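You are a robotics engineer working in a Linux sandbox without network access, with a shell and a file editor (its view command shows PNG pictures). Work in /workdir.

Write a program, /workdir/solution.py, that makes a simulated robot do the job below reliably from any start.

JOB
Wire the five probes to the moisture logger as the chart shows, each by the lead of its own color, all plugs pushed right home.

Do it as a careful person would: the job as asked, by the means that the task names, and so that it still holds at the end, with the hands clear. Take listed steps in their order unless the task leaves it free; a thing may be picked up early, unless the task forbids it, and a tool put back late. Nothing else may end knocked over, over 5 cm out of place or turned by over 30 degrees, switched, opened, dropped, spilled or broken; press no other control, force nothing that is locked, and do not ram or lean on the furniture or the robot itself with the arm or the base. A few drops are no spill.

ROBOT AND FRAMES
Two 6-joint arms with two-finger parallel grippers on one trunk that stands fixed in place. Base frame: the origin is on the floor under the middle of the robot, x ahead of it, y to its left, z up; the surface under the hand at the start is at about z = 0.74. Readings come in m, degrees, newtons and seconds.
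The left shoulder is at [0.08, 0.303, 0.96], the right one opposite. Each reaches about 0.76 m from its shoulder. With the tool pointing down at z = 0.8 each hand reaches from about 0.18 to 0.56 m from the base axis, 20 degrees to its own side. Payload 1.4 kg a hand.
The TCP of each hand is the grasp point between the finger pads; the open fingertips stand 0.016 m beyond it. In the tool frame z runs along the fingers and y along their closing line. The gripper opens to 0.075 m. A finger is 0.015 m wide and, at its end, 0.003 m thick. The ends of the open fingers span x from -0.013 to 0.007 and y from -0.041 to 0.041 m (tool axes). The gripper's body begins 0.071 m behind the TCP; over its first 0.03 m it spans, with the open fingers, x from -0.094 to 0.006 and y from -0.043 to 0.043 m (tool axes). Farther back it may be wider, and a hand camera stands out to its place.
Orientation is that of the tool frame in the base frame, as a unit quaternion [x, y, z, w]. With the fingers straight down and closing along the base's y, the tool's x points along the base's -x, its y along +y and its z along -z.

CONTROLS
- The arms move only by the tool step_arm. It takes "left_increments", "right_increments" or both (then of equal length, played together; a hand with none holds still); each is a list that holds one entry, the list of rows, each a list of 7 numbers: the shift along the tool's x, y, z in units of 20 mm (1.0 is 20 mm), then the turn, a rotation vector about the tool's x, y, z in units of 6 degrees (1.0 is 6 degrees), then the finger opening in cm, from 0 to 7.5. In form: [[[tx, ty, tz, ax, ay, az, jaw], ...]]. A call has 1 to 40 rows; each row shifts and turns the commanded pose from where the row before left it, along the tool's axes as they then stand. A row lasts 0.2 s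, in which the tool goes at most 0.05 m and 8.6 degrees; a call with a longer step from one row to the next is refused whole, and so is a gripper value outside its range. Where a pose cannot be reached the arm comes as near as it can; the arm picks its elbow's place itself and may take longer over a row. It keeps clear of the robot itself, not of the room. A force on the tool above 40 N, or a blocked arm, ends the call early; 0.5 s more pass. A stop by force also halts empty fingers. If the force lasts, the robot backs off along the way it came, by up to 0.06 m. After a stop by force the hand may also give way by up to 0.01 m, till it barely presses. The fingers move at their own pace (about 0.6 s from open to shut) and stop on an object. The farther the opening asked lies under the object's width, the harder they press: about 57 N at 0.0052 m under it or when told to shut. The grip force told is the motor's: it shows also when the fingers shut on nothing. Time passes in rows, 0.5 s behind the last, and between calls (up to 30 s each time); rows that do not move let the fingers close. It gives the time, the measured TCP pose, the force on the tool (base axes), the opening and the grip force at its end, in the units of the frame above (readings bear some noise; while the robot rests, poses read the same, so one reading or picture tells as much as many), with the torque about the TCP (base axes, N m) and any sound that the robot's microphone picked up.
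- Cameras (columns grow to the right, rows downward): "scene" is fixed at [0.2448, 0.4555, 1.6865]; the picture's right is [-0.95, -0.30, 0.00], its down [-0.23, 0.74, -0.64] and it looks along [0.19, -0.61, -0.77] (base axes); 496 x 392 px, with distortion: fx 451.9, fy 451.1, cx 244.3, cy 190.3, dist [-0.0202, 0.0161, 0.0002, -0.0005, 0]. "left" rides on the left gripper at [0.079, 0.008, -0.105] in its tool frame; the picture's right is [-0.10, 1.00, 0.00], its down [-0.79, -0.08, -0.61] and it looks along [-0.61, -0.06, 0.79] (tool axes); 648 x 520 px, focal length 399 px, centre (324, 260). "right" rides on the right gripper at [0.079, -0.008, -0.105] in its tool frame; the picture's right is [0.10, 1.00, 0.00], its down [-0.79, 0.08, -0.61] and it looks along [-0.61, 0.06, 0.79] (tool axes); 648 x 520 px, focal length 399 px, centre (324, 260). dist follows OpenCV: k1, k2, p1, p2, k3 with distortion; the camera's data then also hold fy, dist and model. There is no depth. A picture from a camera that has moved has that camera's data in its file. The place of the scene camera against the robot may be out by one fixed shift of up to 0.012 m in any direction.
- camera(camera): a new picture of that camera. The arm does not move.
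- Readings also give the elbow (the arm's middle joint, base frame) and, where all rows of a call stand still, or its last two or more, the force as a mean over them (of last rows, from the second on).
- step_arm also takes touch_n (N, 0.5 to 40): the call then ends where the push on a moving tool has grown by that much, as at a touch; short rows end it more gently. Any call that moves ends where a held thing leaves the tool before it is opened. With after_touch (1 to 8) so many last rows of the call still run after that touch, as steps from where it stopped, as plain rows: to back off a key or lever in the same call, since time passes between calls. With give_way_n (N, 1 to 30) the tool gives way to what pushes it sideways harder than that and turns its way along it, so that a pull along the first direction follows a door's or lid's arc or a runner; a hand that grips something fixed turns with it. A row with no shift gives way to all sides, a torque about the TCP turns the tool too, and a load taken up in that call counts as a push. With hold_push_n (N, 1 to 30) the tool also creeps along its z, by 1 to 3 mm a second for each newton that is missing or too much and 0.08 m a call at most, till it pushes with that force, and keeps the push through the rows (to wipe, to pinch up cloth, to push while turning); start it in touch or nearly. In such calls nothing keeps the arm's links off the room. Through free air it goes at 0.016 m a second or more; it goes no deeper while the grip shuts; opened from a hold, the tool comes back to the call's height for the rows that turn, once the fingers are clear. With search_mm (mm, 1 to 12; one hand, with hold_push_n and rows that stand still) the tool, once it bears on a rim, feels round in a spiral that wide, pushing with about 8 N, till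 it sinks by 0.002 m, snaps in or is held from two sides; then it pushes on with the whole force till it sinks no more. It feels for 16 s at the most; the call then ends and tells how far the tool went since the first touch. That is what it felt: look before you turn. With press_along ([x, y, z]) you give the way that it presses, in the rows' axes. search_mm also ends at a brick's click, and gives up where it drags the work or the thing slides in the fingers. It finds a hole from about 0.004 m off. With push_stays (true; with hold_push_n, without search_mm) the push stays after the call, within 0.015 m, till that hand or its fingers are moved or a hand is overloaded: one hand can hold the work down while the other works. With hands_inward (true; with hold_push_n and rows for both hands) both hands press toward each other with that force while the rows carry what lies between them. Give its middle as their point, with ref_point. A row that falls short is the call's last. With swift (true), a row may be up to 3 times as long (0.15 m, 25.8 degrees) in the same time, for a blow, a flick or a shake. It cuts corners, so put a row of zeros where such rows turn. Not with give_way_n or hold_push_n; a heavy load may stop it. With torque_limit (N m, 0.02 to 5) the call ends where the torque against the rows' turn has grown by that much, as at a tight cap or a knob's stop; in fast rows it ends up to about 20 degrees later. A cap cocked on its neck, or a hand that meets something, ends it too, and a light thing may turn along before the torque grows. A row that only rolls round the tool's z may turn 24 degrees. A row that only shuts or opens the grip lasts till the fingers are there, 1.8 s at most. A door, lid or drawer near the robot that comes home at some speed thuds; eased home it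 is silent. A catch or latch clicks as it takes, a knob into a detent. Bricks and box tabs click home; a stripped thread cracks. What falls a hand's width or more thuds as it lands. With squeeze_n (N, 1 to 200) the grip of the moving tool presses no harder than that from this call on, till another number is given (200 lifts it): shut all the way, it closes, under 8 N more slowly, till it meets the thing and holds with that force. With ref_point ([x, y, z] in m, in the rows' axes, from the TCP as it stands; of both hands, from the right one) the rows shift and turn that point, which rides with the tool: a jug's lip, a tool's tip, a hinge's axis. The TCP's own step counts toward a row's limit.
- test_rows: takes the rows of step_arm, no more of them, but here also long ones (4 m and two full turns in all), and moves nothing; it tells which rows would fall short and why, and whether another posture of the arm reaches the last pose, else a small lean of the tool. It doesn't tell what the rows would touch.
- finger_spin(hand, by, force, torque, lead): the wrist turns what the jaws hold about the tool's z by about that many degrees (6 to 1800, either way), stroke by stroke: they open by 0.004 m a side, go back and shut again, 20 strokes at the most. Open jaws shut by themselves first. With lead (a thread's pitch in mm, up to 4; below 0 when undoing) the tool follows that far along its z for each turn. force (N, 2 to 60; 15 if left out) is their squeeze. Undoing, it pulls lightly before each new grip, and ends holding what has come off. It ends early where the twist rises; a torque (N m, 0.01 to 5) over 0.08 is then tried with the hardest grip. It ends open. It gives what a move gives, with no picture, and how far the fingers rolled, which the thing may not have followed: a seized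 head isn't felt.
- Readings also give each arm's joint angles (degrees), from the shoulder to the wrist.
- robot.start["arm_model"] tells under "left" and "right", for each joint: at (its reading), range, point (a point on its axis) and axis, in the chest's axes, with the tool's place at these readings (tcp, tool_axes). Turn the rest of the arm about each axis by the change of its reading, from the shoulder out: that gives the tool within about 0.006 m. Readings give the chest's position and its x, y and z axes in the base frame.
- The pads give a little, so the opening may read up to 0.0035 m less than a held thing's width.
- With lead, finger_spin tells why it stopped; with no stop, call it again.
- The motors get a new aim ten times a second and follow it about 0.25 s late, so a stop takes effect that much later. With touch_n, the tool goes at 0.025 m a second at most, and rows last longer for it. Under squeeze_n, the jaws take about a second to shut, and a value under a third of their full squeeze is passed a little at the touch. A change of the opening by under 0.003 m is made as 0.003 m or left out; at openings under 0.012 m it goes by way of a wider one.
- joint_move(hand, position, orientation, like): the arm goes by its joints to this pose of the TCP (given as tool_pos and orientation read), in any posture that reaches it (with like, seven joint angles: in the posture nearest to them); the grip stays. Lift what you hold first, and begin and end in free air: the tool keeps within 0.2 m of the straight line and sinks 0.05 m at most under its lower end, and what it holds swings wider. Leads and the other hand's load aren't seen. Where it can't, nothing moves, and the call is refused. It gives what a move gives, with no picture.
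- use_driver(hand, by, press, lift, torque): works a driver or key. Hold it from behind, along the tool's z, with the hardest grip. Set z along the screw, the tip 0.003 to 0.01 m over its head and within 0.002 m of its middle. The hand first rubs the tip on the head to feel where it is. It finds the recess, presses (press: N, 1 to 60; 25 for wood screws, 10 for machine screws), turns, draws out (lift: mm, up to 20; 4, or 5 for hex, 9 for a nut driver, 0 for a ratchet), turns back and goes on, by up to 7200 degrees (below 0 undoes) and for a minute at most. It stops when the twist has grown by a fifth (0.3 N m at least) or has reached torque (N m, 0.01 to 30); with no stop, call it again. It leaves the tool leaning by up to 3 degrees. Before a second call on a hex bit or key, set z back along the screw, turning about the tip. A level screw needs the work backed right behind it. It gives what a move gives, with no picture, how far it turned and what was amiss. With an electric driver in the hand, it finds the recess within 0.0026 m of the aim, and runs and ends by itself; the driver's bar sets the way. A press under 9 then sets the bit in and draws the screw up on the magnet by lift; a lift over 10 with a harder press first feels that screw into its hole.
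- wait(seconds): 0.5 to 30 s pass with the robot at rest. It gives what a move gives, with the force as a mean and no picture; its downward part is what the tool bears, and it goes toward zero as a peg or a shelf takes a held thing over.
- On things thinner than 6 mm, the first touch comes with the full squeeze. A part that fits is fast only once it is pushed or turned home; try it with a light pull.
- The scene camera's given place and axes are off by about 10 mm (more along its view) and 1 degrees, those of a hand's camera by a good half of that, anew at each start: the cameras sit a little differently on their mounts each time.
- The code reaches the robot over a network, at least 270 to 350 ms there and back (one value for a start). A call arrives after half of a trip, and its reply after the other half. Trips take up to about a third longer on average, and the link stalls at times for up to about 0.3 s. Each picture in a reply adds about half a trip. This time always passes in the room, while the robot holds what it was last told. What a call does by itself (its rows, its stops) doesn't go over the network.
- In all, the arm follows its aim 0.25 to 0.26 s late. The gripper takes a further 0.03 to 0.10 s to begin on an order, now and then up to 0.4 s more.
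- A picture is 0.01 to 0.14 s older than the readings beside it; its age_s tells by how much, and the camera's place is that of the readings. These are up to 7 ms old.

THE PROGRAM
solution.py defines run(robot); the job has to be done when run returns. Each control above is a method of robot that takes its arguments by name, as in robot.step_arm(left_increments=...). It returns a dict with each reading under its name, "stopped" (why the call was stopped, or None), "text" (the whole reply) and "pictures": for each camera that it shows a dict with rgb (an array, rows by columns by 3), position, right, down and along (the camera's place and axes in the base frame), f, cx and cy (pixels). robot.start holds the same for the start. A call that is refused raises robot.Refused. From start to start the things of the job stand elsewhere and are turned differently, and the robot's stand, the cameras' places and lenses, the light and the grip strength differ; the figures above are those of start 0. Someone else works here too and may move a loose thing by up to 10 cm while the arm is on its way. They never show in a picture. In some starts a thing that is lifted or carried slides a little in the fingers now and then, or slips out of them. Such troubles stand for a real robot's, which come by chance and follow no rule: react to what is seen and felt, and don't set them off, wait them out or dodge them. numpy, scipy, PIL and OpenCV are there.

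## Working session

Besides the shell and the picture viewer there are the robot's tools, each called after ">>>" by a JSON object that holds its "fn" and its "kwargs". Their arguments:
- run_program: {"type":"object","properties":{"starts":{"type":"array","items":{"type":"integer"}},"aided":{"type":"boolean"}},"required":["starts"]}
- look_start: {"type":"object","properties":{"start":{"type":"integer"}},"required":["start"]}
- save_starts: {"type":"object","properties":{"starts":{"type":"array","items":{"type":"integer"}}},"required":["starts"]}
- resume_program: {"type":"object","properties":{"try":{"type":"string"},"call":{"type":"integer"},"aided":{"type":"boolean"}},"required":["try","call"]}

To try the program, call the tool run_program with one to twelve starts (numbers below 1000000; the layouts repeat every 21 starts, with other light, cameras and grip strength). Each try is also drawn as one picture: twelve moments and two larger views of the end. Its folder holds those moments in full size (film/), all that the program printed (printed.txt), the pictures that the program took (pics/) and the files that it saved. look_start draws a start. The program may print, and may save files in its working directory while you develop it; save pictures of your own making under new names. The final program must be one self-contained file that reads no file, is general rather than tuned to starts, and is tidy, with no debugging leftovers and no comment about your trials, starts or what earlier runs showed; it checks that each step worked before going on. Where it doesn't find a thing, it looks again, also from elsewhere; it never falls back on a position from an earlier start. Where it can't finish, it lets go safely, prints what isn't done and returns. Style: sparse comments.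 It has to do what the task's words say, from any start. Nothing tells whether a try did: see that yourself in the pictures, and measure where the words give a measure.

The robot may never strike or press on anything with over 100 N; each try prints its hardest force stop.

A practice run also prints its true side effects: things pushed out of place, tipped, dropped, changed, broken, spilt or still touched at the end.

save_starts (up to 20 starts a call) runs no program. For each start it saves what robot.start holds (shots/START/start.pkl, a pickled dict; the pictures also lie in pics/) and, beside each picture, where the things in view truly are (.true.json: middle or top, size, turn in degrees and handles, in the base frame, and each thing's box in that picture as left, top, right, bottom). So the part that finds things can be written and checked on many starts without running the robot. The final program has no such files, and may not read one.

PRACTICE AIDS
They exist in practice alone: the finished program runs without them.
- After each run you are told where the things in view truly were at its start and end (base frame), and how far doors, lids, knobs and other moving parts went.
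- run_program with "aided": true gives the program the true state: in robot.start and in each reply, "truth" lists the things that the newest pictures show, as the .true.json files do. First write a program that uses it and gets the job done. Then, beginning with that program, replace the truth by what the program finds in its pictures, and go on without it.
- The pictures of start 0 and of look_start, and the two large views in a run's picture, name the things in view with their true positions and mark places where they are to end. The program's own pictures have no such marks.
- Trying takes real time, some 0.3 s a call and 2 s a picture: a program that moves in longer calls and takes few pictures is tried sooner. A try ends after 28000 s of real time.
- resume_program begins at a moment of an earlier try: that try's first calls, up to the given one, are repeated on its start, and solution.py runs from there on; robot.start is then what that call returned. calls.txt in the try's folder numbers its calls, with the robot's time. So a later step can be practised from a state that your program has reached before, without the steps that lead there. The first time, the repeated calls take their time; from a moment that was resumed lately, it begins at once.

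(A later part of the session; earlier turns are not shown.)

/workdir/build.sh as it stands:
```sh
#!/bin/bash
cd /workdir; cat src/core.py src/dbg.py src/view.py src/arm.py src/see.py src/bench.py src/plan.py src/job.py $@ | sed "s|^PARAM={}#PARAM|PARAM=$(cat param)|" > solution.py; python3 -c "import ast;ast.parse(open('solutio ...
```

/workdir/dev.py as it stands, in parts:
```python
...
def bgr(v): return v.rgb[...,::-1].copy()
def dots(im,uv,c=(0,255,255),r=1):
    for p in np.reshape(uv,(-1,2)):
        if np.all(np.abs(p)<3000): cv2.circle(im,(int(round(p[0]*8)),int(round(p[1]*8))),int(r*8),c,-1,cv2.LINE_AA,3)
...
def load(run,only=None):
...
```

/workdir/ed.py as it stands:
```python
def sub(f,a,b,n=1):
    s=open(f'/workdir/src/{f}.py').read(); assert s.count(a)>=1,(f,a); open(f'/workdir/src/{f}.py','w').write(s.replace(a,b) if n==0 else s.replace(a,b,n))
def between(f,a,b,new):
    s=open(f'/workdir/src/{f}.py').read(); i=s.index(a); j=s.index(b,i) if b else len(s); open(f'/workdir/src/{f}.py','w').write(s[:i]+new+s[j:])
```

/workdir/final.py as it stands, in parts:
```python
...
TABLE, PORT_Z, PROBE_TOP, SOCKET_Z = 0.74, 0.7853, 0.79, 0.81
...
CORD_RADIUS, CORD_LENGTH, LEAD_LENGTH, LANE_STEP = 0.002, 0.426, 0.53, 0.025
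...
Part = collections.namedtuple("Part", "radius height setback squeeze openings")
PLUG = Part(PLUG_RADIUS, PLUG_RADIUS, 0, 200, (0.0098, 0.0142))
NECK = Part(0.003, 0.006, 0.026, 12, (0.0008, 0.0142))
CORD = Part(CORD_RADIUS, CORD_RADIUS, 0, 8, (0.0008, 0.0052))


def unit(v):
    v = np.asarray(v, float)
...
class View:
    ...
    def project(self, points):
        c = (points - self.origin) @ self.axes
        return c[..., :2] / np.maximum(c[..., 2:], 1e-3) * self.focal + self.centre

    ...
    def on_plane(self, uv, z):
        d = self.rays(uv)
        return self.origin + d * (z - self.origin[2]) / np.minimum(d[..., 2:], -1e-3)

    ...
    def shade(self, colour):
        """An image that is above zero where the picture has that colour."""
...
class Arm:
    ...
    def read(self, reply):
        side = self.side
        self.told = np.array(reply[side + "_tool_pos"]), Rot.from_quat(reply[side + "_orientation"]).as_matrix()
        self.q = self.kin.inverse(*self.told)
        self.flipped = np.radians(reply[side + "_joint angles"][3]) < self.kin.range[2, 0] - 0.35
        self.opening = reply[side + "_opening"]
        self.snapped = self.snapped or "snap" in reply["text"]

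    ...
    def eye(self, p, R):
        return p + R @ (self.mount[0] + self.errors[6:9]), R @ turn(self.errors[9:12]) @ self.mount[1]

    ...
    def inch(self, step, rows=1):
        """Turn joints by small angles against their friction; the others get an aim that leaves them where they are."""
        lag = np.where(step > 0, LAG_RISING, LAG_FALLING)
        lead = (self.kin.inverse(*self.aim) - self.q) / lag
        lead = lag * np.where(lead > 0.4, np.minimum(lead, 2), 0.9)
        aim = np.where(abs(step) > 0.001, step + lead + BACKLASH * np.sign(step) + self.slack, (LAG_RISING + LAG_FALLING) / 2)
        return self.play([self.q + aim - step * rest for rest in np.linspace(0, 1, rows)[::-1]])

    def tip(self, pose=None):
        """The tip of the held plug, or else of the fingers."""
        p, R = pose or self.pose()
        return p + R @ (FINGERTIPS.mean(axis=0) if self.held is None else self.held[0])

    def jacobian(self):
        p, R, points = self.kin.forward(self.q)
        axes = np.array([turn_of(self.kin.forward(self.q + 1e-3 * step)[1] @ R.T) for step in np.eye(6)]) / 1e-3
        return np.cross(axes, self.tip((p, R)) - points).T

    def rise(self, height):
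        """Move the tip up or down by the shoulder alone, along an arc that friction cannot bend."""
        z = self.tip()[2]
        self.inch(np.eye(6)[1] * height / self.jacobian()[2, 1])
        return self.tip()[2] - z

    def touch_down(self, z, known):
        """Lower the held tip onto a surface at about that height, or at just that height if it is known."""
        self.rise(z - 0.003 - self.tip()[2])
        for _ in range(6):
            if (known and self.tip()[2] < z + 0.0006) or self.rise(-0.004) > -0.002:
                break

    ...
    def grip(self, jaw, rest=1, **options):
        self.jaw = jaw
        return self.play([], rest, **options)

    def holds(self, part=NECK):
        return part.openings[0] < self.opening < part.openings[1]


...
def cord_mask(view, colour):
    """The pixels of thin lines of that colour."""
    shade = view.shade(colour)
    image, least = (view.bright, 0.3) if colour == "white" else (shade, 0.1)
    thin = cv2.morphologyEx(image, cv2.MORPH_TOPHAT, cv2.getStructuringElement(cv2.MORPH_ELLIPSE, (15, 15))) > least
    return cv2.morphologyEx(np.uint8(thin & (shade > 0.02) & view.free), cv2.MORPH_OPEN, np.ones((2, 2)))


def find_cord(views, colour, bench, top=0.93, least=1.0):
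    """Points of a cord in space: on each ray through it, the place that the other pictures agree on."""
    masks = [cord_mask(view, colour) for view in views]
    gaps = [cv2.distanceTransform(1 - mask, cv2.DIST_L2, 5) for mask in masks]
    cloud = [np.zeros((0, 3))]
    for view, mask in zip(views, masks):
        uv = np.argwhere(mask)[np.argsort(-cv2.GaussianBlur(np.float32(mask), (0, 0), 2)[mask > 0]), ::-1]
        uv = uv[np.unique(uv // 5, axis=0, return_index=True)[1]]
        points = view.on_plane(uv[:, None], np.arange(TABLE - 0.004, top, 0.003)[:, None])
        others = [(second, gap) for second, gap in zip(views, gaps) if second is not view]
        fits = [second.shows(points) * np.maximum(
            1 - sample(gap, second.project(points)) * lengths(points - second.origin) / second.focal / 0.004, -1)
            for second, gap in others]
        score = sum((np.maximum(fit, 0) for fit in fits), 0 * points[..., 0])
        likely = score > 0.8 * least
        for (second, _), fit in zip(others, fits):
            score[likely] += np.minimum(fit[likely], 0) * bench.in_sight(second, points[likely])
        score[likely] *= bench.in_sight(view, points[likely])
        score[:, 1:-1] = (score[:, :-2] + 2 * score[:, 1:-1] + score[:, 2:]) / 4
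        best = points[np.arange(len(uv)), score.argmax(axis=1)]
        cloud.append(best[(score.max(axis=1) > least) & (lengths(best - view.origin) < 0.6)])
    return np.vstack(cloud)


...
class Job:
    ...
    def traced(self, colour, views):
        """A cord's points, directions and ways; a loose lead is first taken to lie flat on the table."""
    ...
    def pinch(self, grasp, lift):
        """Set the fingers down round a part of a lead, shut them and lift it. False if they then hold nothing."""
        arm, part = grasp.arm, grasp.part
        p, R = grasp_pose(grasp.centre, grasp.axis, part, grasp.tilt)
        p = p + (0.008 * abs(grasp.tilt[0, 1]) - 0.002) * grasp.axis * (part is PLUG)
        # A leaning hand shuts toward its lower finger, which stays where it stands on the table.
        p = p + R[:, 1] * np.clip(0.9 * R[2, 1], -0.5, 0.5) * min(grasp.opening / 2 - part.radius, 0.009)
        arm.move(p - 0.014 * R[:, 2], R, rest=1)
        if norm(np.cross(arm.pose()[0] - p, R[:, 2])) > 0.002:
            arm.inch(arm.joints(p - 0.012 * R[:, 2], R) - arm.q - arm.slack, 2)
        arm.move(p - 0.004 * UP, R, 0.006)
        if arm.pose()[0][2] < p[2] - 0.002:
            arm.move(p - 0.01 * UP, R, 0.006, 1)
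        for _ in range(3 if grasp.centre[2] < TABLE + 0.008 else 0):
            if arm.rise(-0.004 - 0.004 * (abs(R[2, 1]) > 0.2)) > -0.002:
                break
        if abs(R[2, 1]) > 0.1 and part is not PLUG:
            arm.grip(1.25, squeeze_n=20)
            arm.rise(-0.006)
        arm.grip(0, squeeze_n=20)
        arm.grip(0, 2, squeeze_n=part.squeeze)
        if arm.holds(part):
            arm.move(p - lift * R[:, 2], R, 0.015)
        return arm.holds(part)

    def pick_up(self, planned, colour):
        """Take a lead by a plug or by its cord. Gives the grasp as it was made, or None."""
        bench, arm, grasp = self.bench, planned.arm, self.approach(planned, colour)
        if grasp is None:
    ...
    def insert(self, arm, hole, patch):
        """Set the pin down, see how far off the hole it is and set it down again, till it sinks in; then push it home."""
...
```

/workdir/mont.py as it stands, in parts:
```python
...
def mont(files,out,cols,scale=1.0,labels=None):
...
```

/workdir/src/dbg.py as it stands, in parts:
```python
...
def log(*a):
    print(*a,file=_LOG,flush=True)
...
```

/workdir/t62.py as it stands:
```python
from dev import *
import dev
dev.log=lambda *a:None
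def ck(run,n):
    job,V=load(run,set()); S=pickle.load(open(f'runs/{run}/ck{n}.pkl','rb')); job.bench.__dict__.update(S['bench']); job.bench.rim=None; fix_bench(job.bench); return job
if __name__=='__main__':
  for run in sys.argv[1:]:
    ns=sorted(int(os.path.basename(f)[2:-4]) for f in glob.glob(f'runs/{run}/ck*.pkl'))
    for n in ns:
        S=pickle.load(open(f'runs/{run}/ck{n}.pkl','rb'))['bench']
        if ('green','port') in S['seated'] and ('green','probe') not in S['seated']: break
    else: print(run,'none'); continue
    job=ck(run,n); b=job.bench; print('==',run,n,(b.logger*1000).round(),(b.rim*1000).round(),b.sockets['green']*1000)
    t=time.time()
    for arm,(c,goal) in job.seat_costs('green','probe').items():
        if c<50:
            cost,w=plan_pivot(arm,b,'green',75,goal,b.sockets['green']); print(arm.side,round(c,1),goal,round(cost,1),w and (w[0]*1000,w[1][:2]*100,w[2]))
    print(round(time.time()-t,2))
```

```bash
cd /workdir && cat > t80.py <<'E'
from t62 import *
run='056_start122'
def show(ckn,ns,colour='white',out='v/a.png'):
    job,V=load(run,set(ns)); S=pickle.load(open(f'runs/{run}/ck{ckn}.pkl','rb')); job.bench.__dict__.update(S['bench']); b=job.bench
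    ims=[]
    cord,axes,way=job.traced(colour,V)
    print(ns,len(way),way.max(initial=0).round(2),(cord.mean(axis=0)*1000).round() if len(cord) else None, 'places',[(p*1000).round() for p in b.places[colour]])
    for v in V:
        im=bgr(v); im[cord_mask(v,colour)>0]=(255,0,255); dots(im,v.project(cord),(0,255,255),1.5); ims.append(im)
    return ims,[str(v.n) for v in V]
if __name__=='__main__':
    ims,l=show(769,[780,782,784,786,788,790,792,794,796]); mont(ims,'v/a.png',3,0.7,l)
E
python3 t80.py; tail -5 runs/056_start122/printed.txt
```

```text
[780, 782, 784, 786, 788, 790, 792, 794, 796] 52 0.26 [674. 468. 840.] places [array([535., 733., 746.]), array([513., 751., 746.])]
```

View /workdir/v/a.png

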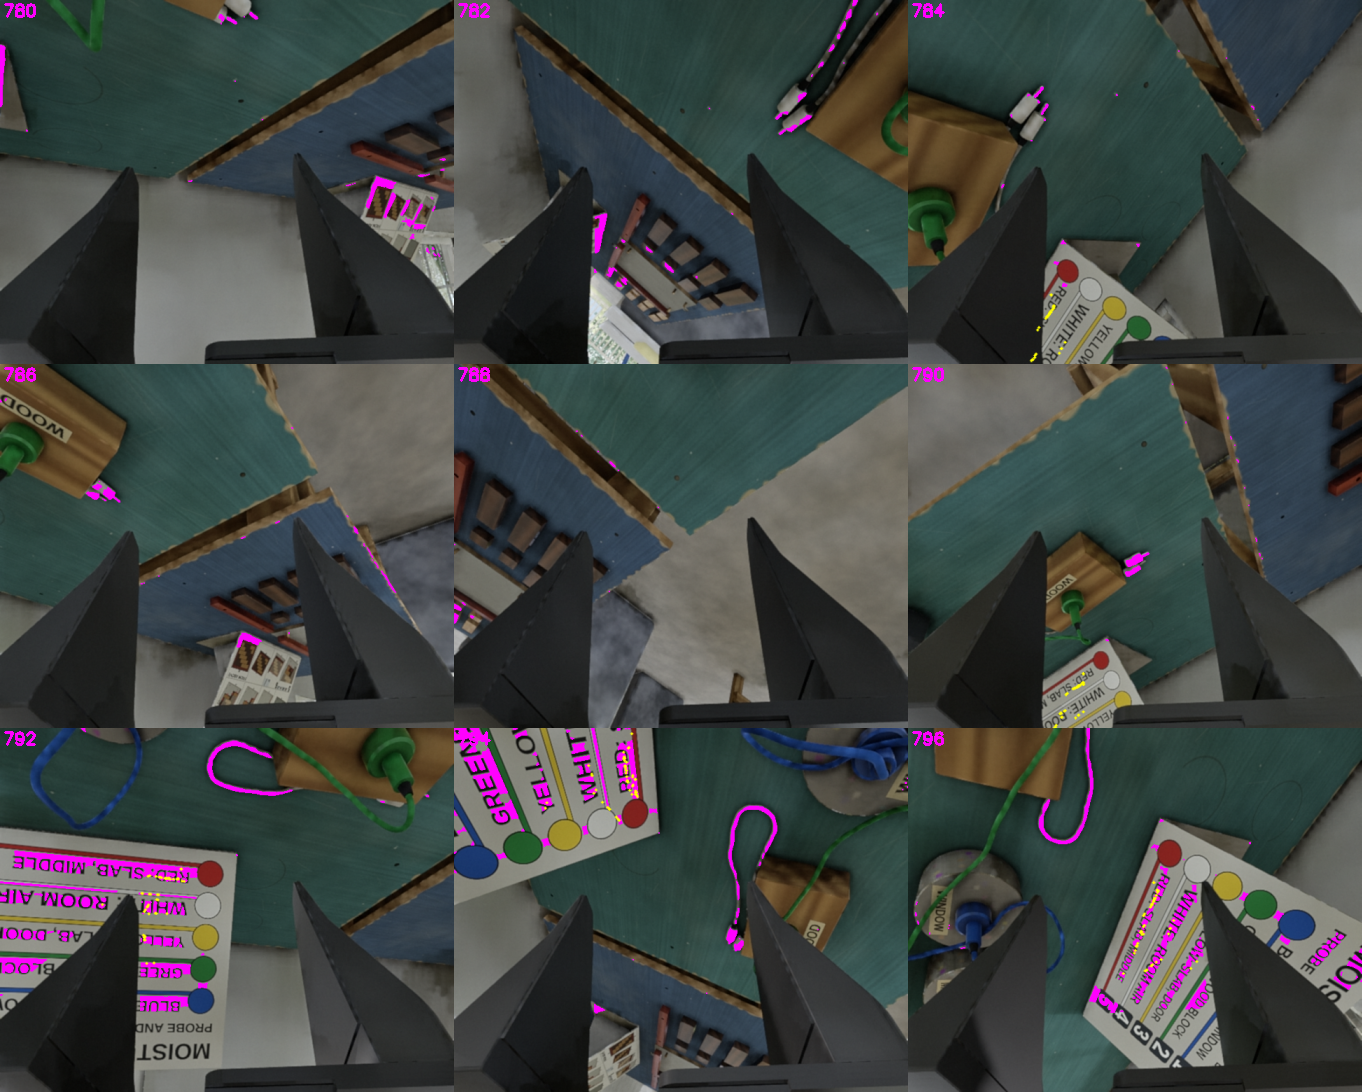

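```bash
cd /workdir && cp -r src old/src_056b && cat > /tmp/e.py <<'E'
import sys; sys.path.insert(0,'/workdir')
from ed import *
sub('see','''    masks = [cord_mask(view, colour) for view in views]
    gaps =''','''    masks = [cord_mask(view, colour) for view in views]
    if colour == "white":
        masks = [mask * ~paper(view) for view, mask in zip(views, masks)]
    gaps =''')
sub('see','''def find_cord(''','''def paper(view):
    """The pixels of printed sheets, whose gaps between the letters look like white cords."""
    white = cv2.blur(np.float32(view.shade("white") > 0), (41, 41)) > 0.55
    return cv2.dilate(np.uint8(white), np.ones((31, 31))) > 0


def find_cord(''')
E
python3 /tmp/e.py; cat > t81.py <<'E'
from t80 import *
for c,ns in ((741,[745, 747, 749, 751, 753, 755, 757, 759, 761]),(769,[774,776,778]),(769,[774, 776, 778, 780, 782, 784, 786, 788, 790]),(769,[780,782,784,786,788,790,792,794,796]),(798,[811, 813, 815, 817, 819, 821, 823, 825, 827]),(798,[817, 819, 821, 823, 825, 827, 829, 831, 833]),(835,[853, 855, 857, 859, 861, 863, 865, 867, 869]),(873,[885, 887, 889, 891, 893, 895, 897, 899, 901]),(903,[908, 910, 912, 914, 916, 918, 920, 922, 924])):
    ims,l=show(c,ns)
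job,V=load(run,{780,782,784,786,788,790,792,794,796}); ims=[]
for v in V:
    im=bgr(v); m=cord_mask(v,'white')>0; P=paper(v); im[P]=im[P]//2+np.uint8([0,0,100]); im[m&~P]=(255,0,255); ims.append(im)
mont(ims,'v/a.png',3,0.7,[str(v.n) for v in V])
E
python3 t81.py
```

```text
[745, 747, 749, 751, 753, 755, 757, 759, 761] 134 0.3 [577. 628. 746.] places [array([527., 757., 746.]), array([574., 747., 746.])]
[774, 776, 778] 23 0.07 [529. 717. 769.] places [array([535., 733., 746.]), array([513., 751., 746.])]
[774, 776, 778, 780, 782, 784, 786, 788, 790] 19 0.05 [529. 726. 761.] places [array([535., 733., 746.]), array([513., 751., 746.])]
[780, 782, 784, 786, 788, 790, 792, 794, 796] 46 0.2 [559. 533. 747.] places [array([535., 733., 746.]), array([513., 751., 746.])]
[811, 813, 815, 817, 819, 821, 823, 825, 827] 71 0.2 [565. 542. 747.] places [array([530., 718., 746.]), array([547., 705., 746.])]
[817, 819, 821, 823, 825, 827, 829, 831, 833] 72 0.19 [563. 533. 747.] places [array([530., 718., 746.]), array([547., 705., 746.])]
[853, 855, 857, 859, 861, 863, 865, 867, 869] 85 0.18 [567. 543. 746.] places [array([528., 719., 746.]), array([544., 718., 746.])]
[885, 887, 889, 891, 893, 895, 897, 899, 901] 87 0.18 [567. 544. 748.] places [array([546., 707., 746.]), array([529., 719., 746.])]
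[908, 910, 912, 914, 916, 918, 920, 922, 924] 90 0.19 [567. 541. 746.] places [array([546., 705., 746.]), array([529., 717., 746.])]
```

View /workdir/v/a.png

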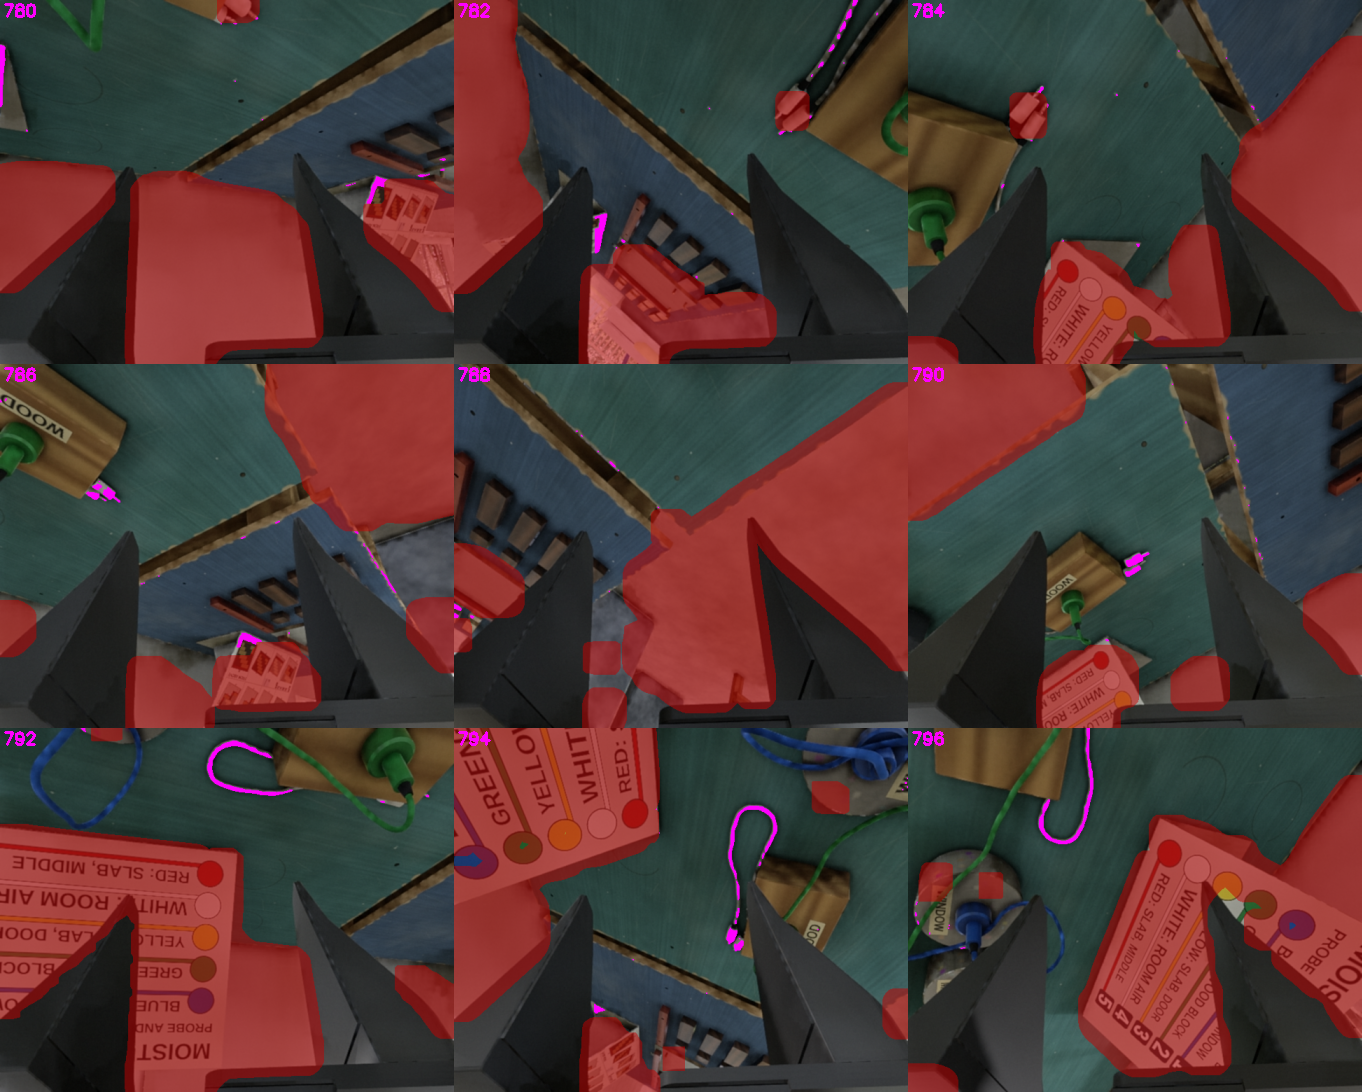

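```bash
cd /workdir && cat > /tmp/e.py <<'E'
import sys; sys.path.insert(0,'/workdir')
from ed import *
between('see','def paper(view):','def find_cord(','''def on_paper(view, bench):
    """The pixels of printed sheets behind the logger, whose gaps between the letters look like white cords."""
    white = cv2.blur(np.float32(view.shade("white") > 0), (41, 41)) > 0.55
    behind = view.on_plane(np.dstack(np.indices(white.shape)[::-1]), TABLE)[..., 0] > bench.logger[0] + 0.2
    return behind & (cv2.dilate(np.uint8(white), np.ones((31, 31))) > 0)


''')
sub('see','mask * ~paper(view) for','mask * ~on_paper(view, bench) for')
sub('arm','''    def rise(self, height):
        """Move the tip up or down by the shoulder alone, along an arc that friction cannot bend."""
        z = self.tip()[2]
        self.inch(np.eye(6)[1] * height / self.jacobian()[2, 1])''','''    def rise(self, height, rows=1):
        """Move the tip up or down by the shoulder alone, along an arc that friction cannot bend."""
        z = self.tip()[2]
        self.inch(np.eye(6)[1] * height / self.jacobian()[2, 1], rows)''')
sub('arm','self.rise(z - 0.003 - self.tip()[2])','self.rise(z - 0.003 - self.tip()[2], 4)')
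sub('job','''        arm.grip(0, 2, squeeze_n=part.squeeze)
        log('  off3',''','''        arm.grip(0, 2, squeeze_n=part.squeeze)
        if part is PLUG and arm.holds(PLUG) and arm.opening < FIRM_HOLD:
            log('! shallow', arm.opening)
            arm.grip(2, 2)
            arm.rise(-0.008, 3)
            arm.grip(0, squeeze_n=20)
            arm.grip(0, 2, squeeze_n=part.squeeze)
        log('  off3',''')
sub('core','''CORD = Part(CORD_RADIUS, CORD_RADIUS, 0, 8, (0.0008, 0.0052))
''','''CORD = Part(CORD_RADIUS, CORD_RADIUS, 0, 8, (0.0008, 0.0052))
# Fingers that shut further than this on a plug hold only its top.
FIRM_HOLD = 0.0109
''')
E
python3 /tmp/e.py; sed -i 's/P=paper(v)/P=on_paper(v,job.bench)/' t81.py; python3 t81.py; grep -h -A1 "  off3" runs/05[0-6]*/log.txt | grep -v off3 | grep -o "open [0-9.]*" | sort | uniq -c | sort -k3 -n | tr '\n' ';'
```

```text
[745, 747, 749, 751, 753, 755, 757, 759, 761] 138 0.34 [575. 632. 746.] places [array([527., 757., 746.]), array([574., 747., 746.])]
[774, 776, 778] 23 0.07 [529. 717. 769.] places [array([535., 733., 746.]), array([513., 751., 746.])]
[774, 776, 778, 780, 782, 784, 786, 788, 790] 30 0.09 [532. 722. 757.] places [array([535., 733., 746.]), array([513., 751., 746.])]
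[780, 782, 784, 786, 788, 790, 792, 794, 796] 46 0.2 [559. 533. 747.] places [array([535., 733., 746.]), array([513., 751., 746.])]
[811, 813, 815, 817, 819, 821, 823, 825, 827] 71 0.2 [565. 542. 747.] places [array([530., 718., 746.]), array([547., 705., 746.])]
[817, 819, 821, 823, 825, 827, 829, 831, 833] 72 0.19 [563. 533. 747.] places [array([530., 718., 746.]), array([547., 705., 746.])]
[853, 855, 857, 859, 861, 863, 865, 867, 869] 85 0.18 [567. 543. 746.] places [array([528., 719., 746.]), array([544., 718., 746.])]
[885, 887, 889, 891, 893, 895, 897, 899, 901] 87 0.18 [567. 544. 748.] places [array([546., 707., 746.]), array([529., 719., 746.])]
[908, 910, 912, 914, 916, 918, 920, 922, 924] 116 0.33 [561. 578. 745.] places [array([546., 705., 746.]), array([529., 717., 746.])]
      1 open 1.9;      1 open 3.0;      2 open 3.2;      2 open 3.4;      1 open 4.6;      1 open 5.3;      1 open 5.4;      1 open 6.1;      1 open 10.4;      1 open 11.2;      5 open 11.4;     16 open 11.5;      3 open 11.6;     26 open 11.7;     30 open 11.8;     36 open 11.9;      4 open 12.0;      1 open 12.1;      2 open 12.2;
```

```bash
cd /workdir && echo "{'limit':1500}" > param && ./build.sh && python3 strip.py && cp -r src old/src_057 && cat > undef.py <<'E'
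import symtable,builtins,sys
src=open(sys.argv[1]).read(); top=symtable.symtable(src,'f','exec')
known={s.get_name() for s in top.get_symbols() if s.is_assigned() or s.is_imported() or s.is_namespace()}|set(dir(builtins))
def walk(t):
    for s in t.get_symbols():
        if s.is_referenced() and s.is_global() and s.get_name() not in known: print('undefined',t.get_name(),s.get_name())
    for c in t.get_children(): walk(c)
walk(top); print('checked')
E
python3 undef.py final.py; grep -n "\.n\b\|\.truth\|\.picture\b" final.py
```

```text
2189 lines
unused in survey {'plugs'}
longest line 142
checked
```

>>> {"fn": "run_program", "kwargs": {"starts": [123]}}

```text
start 123: the program ran to its end; ended at 2126 s after 893 calls; force stops 0; side effects: none; picture: runs/057_start123/film.png
truly, at the start (base frame, m): blue probe lead middle [0.328, -0.52, 0.743]; blue probe plug middle [0.342, -0.393, 0.746], turned -10.0 degrees; blue probe plug middle [0.388, -0.407, 0.746], turned 11.0 degrees; green probe lead middle [0.612, -0.205, 0.743]; green probe plug middle [0.609, -0.076, 0.746], turned 5.0 degrees; green probe plug middle [0.655, -0.087, 0.746], turned 162.0 degrees; yellow probe lead middle [0.325, 0.01, 0.743]; yellow probe plug middle [0.335, 0.137, 0.746], turned -6.0 degrees; yellow probe plug middle [0.381, 0.125, 0.746], turned -4.0 degrees; white probe lead middle [0.632, -0.016, 0.743]; white probe plug middle [0.611, 0.052, 0.746], turned -157.0 degrees; white probe plug middle [0.652, 0.078, 0.746], turned -160.0 degrees; red probe lead middle [0.614, -0.578, 0.743]; red probe plug middle [0.603, -0.451, 0.746], turned 33.0 degrees; red probe plug middle [0.651, -0.456, 0.746], turned 164.0 degrees; air probe stand middle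 [0.471, -0.518, 0.775], turned -72.0 degrees
truly, at the end (base frame, m): blue probe lead middle [0.493, -0.137, 0.804]; blue probe plug middle [0.414, -0.118, 0.797], turned -61.0 degrees; blue probe plug middle [0.51, -0.093, 0.822], turned 16.0 degrees; green probe lead middle [0.472, -0.049, 0.804]; green probe plug middle [0.509, 0.053, 0.822], turned -150.0 degrees; green probe plug middle [0.408, -0.162, 0.797], turned 129.0 degrees; yellow probe lead middle [0.467, -0.307, 0.814]; yellow probe plug middle [0.401, -0.207, 0.797], turned -74.0 degrees; yellow probe plug middle [0.502, -0.391, 0.822], turned -53.0 degrees; white probe lead middle [0.447, -0.398, 0.83]; white probe plug middle [0.394, -0.252, 0.797], turned -18.0 degrees; white probe plug middle [0.463, -0.51, 0.822], turned -162.0 degrees; red probe lead middle [0.502, -0.333, 0.852]; red probe plug middle [0.388, -0.296, 0.797], turned -60.0 degrees; red probe plug middle [0.524, -0.251, 0.822], turned -152.0 degrees; air probe stand middle [0.463, -0.51, 0.775], turned -78.0 degrees
```

```bash
cd /workdir; python3 dg.py 057_start123 | cut -c1-220; cat runs/057_start123/printed.txt | tail; grep -n "^! \|thud\|MOVED" runs/057_start123/log.txt | cut -c1-200
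```

```text
== runs/057_start123
54 b (337,-396>73)(383,-409>73)v1 port:0.5 GR[0,0,15][-1,-3,4][-1,-2,4] 67 W|10|14|18 12 HO 14 H...ppp SEATED
102 b (367,-465>-109)v1 probe:2.1 GR[0,0,0][0,4,4][1,2,4] 82? W|10|13|19 44 W|10|13 39 W|10|16 11 11 H...pp SEATED
167 y (375,124>73)(328,137>72)v1 port:inf GR[180,0,-12] unseen
175 y (327,135>73)(373,122>70)v1 port:inf GR[180,0,-12][-1,-1,1][-1,0,2] put[363,-407] HO
201 y (361,-449>109)v1 port:0.6 GR[12,0,15][-1,-2,2][0,-6,3] 67 W|10|11|17 56 W|10|10|12 27 HO logger 27 H- 30 H...ppp SEATED
266 y (355,-526>-92)v1 probe:1.5 GR[0,0,15][-3,1,1][-3,3,1] 68 W|10|11 26 31 29 H...pppppp SEATED
317 g (600,-72>76)(646,-84>70)v1 tr0.39 g (602,-76>77)(650,-87>74)v3 port:16.9 GR[-18,-24,0][2,2,0][2,-2,4] put[368,-394] HO
345 g (379,-436>23)v1 port:2.8 GR[-12,0,22][-2,0,3][-1,4,4] 61 W|10|13 26 HO logger 27 H...ppp SEATED
400 g (429,157>76)v1 probe:1.6 GL[0,-6,15][0,0,6][2,-4,7] 67 W|10|15|21 56 W|10|16|21 55 W|10|16|21 43 W|10|14 29 31 H..ppp SEATED
469 r (598,-453>86)(644,-458>89)v1 sock tr0.34 logger tr0.43 r (597,-450>86)(644,-455>83)v6 port:10.7 GR[0,-16,0][-3,-3,4][-2,-6,5] put[375,-397] HO
505 r (381,-440>117)v1 port:5.0 GR[36,0,15][-1,0,3][-1,-2,4] 69 W|10|13|17 18 HO 19 H.....p SEATED
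566 r (359,-599>-96)v1 probe:6.6 GR[12,0,0][1,4,3][2,3,3] 84 W|10|15|21 23 25 H....pppppp SEATED
619 w (603,53>121)(644,79>121)v1 tr0.18 tr0.16 tr0.16 w (601,55>125)(641,81>119)v9 port:inf GL[0,-8,-33][0,4,0][0,4,0] MISS
655 w (606,51>123)(649,77>121)v1 tr0.18 tr0.33 tr0.34 w (606,49>121)(649,77>121)v9 port:inf GL[0,0,-33] unseen[5,3,3][5,3,3] put[380,-32] HO
701 w (396,1>-114)v1 port:5.4 GR[-12,0,0][0,-1,3][0,0,3] 83? W|10|16|22 50 W|10|15|19 35 W|10|12 24 HO 25 H.....ppppp SEATED
783 w (397,-584>-48)v1 probe:inf GR[180,0,0][0,-1,3][1,-3,3] put[339,-512]
802 w (361,-488>-104)v1 probe:-1.4 GR[0,0,15] unseen[-2,-4,0][-1,-8,0] MISS
817 w (345,-445>-124)v1 probe:-0.0 GR[0,0,8][-1,5,3][-1,2,3] 74? W|10|16|20 48 W|10|6 19 18 H...pppp SEATED logger
385:  LOGGER MOVED [  372.4  -213.2 -1487.6]
617:  LOGGER MOVED [  375.4  -215.1 -1540. ]
767:  SOCKET MOVED 475 white [ 462.5 -510.2  810. ]
777:  LOGGER MOVED [  396.8  -218.  -1749.4]
1415:  LOGGER MOVED [  395.4  -205.9 -1697.1]
```

View /workdir/runs/057_start123/film.png

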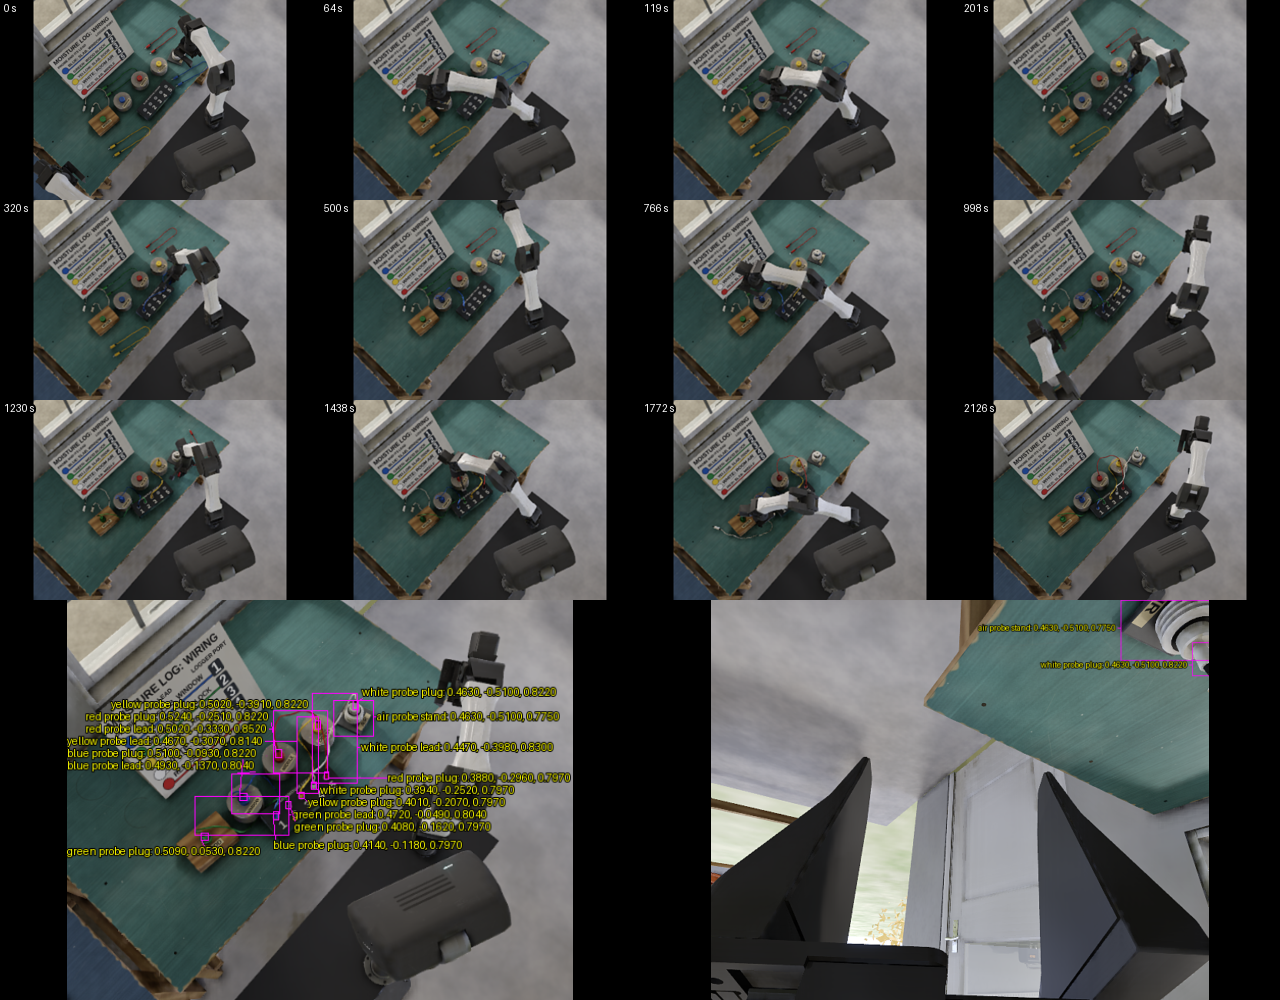

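```bash
cd /workdir && grep -n "calibrated" runs/057_start123/log.txt | tail -1 | cut -c1-300; grep -n "^wall\|SEATED\|MOVED\|^grasp\|  stage\|^hoist" runs/057_start123/log.txt | cut -c1-150 | sed -n 1,130p
```

```text
56:calibrated 212 0.43 0.01 [  376.7  -226.9 -1540. ] {'blue': array([505.6, -92.7]), 'green': array([504.2,  54.3]), 'yellow': array([ 498.5, -391.6]), 'white': array([ 470. , -519.1]), 'red': array([ 520.1, -250.7])}
83:grasp right 0.0065 [ 337.3 -396.3  746.5] cost 0.0 [-0.  0. 15.] 0.031
102:wall [ 376.4 -347.   749. ] [ -3.1 100. ] [15.] goal 22 deeper 0
107:  stage [10.   4.8 13.1]
109:  stage [14.8  3.3 -0.6]
111:  stage [18.1 -6.  -1.7]
116:hoist [ 364.5 -406.   740. ] [ 359.3 -554.4  740. ] 14.7 [ -75.5 -107.7]
151:SEATED blue port
161:grasp right 0.0065 [ 367.4 -465.4  746.5] cost 1.5 [-0.  0.  0.] 0.031
180:wall [ 376.4 -347.   749. ] [ -3.1 100. ] [30.] goal 22 deeper 0
186:  stage [10.   3.3 24.2]
188:  stage [13.3  6.   0.9]
190:  stage [19.3  0.1  0.5]
195:wall [ 376.4 -347.   749. ] [ -3.1 100. ] [-4] goal 22 deeper 8.4
200:  stage [10.   3.5 -1.2]
202:  stage [13.5 -0.3 -1.2]
207:wall [ 369.  -107.1  749. ] [   3.1 -100. ] [-4] goal 22 deeper 0.0
213:  stage [10.   6.  -1.1]
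215:  stage [16.   0.9 -0.8]
253:SEATED blue probe
272:grasp right 0.0065 [328.4 137.7 746.5] cost 0.8 [180.   0. -12.] 0.031
293:grasp right 0.0065 [327.1 135.8 746.5] cost 0.8 [180.   0. -12.] 0.031
311:hoist [ 363.3 -407.4  740. ] [ 584.9 -725.3  740. ] 11.6 [ 16.8 107.7]
328:grasp right 0.0065 [ 361.1 -449.2  746.5] cost 0.9 [12.  0. 15.] 0.03381812405751613
347:wall [ 376.4 -347.   749. ] [ -3.1 100. ] [15.3] goal 22 deeper 0
352:  stage [10.   1.5 12.8]
354:  stage [11.5  5.9 -0.5]
356:  stage [17.4 -0.6 -0.3]
361:wall [ 376.4 -347.   749. ] [ -3.1 100. ] [0.] goal 22 deeper 12.8
366:  stage [10.   0.3  1.3]
368:  stage [10.3  2.3 -1.2]
370:  stage [12.6 -0.4 -1.4]
375:hoist [ 367.3 -496.7  740. ] [ 362.1 -645.1  740. ] 15.1 [ -76.9 -105. ]
385:  LOGGER MOVED [  372.4  -213.2 -1487.6]
426:SEATED yellow port
436:grasp right 0.0065 [ 355.7 -526.1  746.5] cost 0.6 [-0.  0. 15.] 0.031
455:wall [ 378.3 -333.1  749. ] [-8.3 99.7] [15.] goal 22 deeper 0
461:  stage [10.   1.8 12.5]
463:  stage [11.8  1.4 -1.7]
512:SEATED yellow probe
537:grasp right 0.0065 [650.8 -87.6 746.5] cost 9.2 [-18. -24.   0.] 0.03584452591371534
555:hoist [ 368.4 -394.2  740. ] [ 606.3 -700.   740. ] 18.3 [-106.2  -63.3]
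572:grasp right 0.0065 [ 379.9 -436.5  746.5] cost 1.6 [-12.   0.  22.] 0.03381812405751613
593:wall [ 378.3 -333.1  749. ] [-8.3 99.7] [8.5] goal 22 deeper 0
598:  stage [10.   3.7  8. ]
600:  stage [13.7  1.1 -1.2]
605:hoist [387.4 101.4 740. ] [397.8 249.5 740. ] 15.6 [-73.8  62.8]
617:  LOGGER MOVED [  375.4  -215.1 -1540. ]
650:SEATED green port
660:grasp left 0.0065 [429.5 157.6 746.5] cost 1.6 [-0. -6. 15.] 0.031
679:wall [ 327.1 -156.6  749. ] [100.    3.1] [6.] goal 22 deeper 0
684:  stage [10.   5.2  6.1]
686:  stage [15.2  6.   0.3]
688:  stage [21.2  0.4 -0.2]
693:wall [ 327.1 -156.6  749. ] [100.    3.1] [0.] goal 22 deeper 11.6
698:  stage [10.   6.   1.6]
700:  stage [16.   5.  -0.4]
702:  stage [21.  -0.  -0.5]
707:wall [ 327.1 -156.6  749. ] [100.    3.1] [-1.] goal 22 deeper 23.0
712:  stage [10.   6.   1.1]
714:  stage [16.   5.3 -0.5]
716:  stage [21.3 -1.6 -0.9]
721:wall [ 327.1 -156.6  749. ] [100.    3.1] [-4] goal 22 deeper 30.0
726:  stage [10.   4.2 -1.9]
728:  stage [14.2  0.7 -1.8]
757:SEATED green probe
767:  SOCKET MOVED 475 white [ 462.5 -510.2  810. ]
777:  LOGGER MOVED [  396.8  -218.  -1749.4]
790:grasp right 0.0065 [ 597.6 -450.3  746.5] cost 1.8 [ -0. -16.   0.] 0.031
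809:hoist [ 375.6 -397.1  740. ] [ 597.3 -715.   740. ] 8.6 [-79.9 -66.2]
825:grasp right 0.0065 [ 381.1 -440.1  746.5] cost 3.8 [36.  0. 15.] 0.04558353258254709
844:wall [ 371.5 -335.4  749. ] [17.8 98.4] [17.9] goal 22 deeper 0
849:  stage [10.   3.2 15. ]
851:  stage [13.2  4.  -0.6]
853:  stage [17.2 -6.  -1.5]
858:hoist [ 380.6 -577.4  740. ] [ 380.6 -725.9  740. ] 16.2 [-89.4 -88.7]
913:SEATED red port
923:grasp right 0.0065 [ 359.  -599.6  746.5] cost 2.6 [12.  0.  0.] 0.03381812405751613
942:wall [ 371.5 -335.4  749. ] [17.8 98.4] [12.] goal 22 deeper 0
948:  stage [10.   5.  11.1]
950:  stage [15.   6.   0.8]
952:  stage [21.  -5.  -0.4]
1001:SEATED red probe
1036:grasp left 0.0065 [641.3  81.5 746.5] cost 3.7 [ -0.  -8. -33.] 0.031
1088:grasp left 0.0065 [606.4  49.7 746.5] cost 8.8 [ -0.   0. -33.] 0.024
1107:hoist [380.5 -32.2 740. ] [646.6 249.6 740. ] 17.6 [-37.6 107.7]
1123:grasp right 0.0065 [396.    1.4 746.5] cost 2.5 [-12.   0.   0.] 0.03381812405751613
1143:wall [414.2 -99.2 749. ] [-17.8 -98.4] [12.] goal 22 deeper 0
1148:  stage [10.   6.  11.4]
1150:  stage [16.   6.   2.2]
1152:  stage [22.   1.1  0.8]
1157:wall [405.1 -97.6 749. ] [-17.8 -98.4] [-4] goal 22 deeper 7.8
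1162:  stage [10.   5.  -1.4]
1164:  stage [15.   4.8 -0.4]
1166:  stage [19.8 -0.5 -0.2]
1171:wall [462.3 -67.7 749. ] [ 86.6 -50. ] [-4] goal 22 deeper 0.0
1176:  stage [10.   2.9 -1.9]
1178:  stage [12.9  0.5 -1.8]
1183:hoist [ 369.9 -532.   740. ] [ 359.5 -680.2  740. ] 19.0 [ 107.7 -100.5]
1244:SEATED white port
1255:grasp right 0.0065 [ 397.5 -584.5  746.5] cost 0.0 [180.   0.   0.] 0.031
1284:grasp right 0.0065 [ 361.8 -488.3  746.5] cost 0.1 [-0.  0. 15.] 0.031
1308:grasp right 0.0065 [ 345.  -445.8  746.5] cost 0.8 [-0.  0.  8.] 0.031
1328:wall [ 371.5 -335.4  749. ] [17.8 98.4] [13.] goal 22 deeper 0
1333:  stage [10.   6.  12.7]
1335:  stage [16.   4.7  0.8]
1337:  stage [20.7 -2.9  0.4]
1342:wall [ 371.5 -335.4  749. ] [17.8 98.4] [-4] goal 22 deeper 13.0
1347:  stage [10.  -3.8 -2.4]
1349:  stage [ 6.2 -1.4 -2.6]
1390:SEATED white probe
1415:  LOGGER MOVED [  395.4  -205.9 -1697.1]
```

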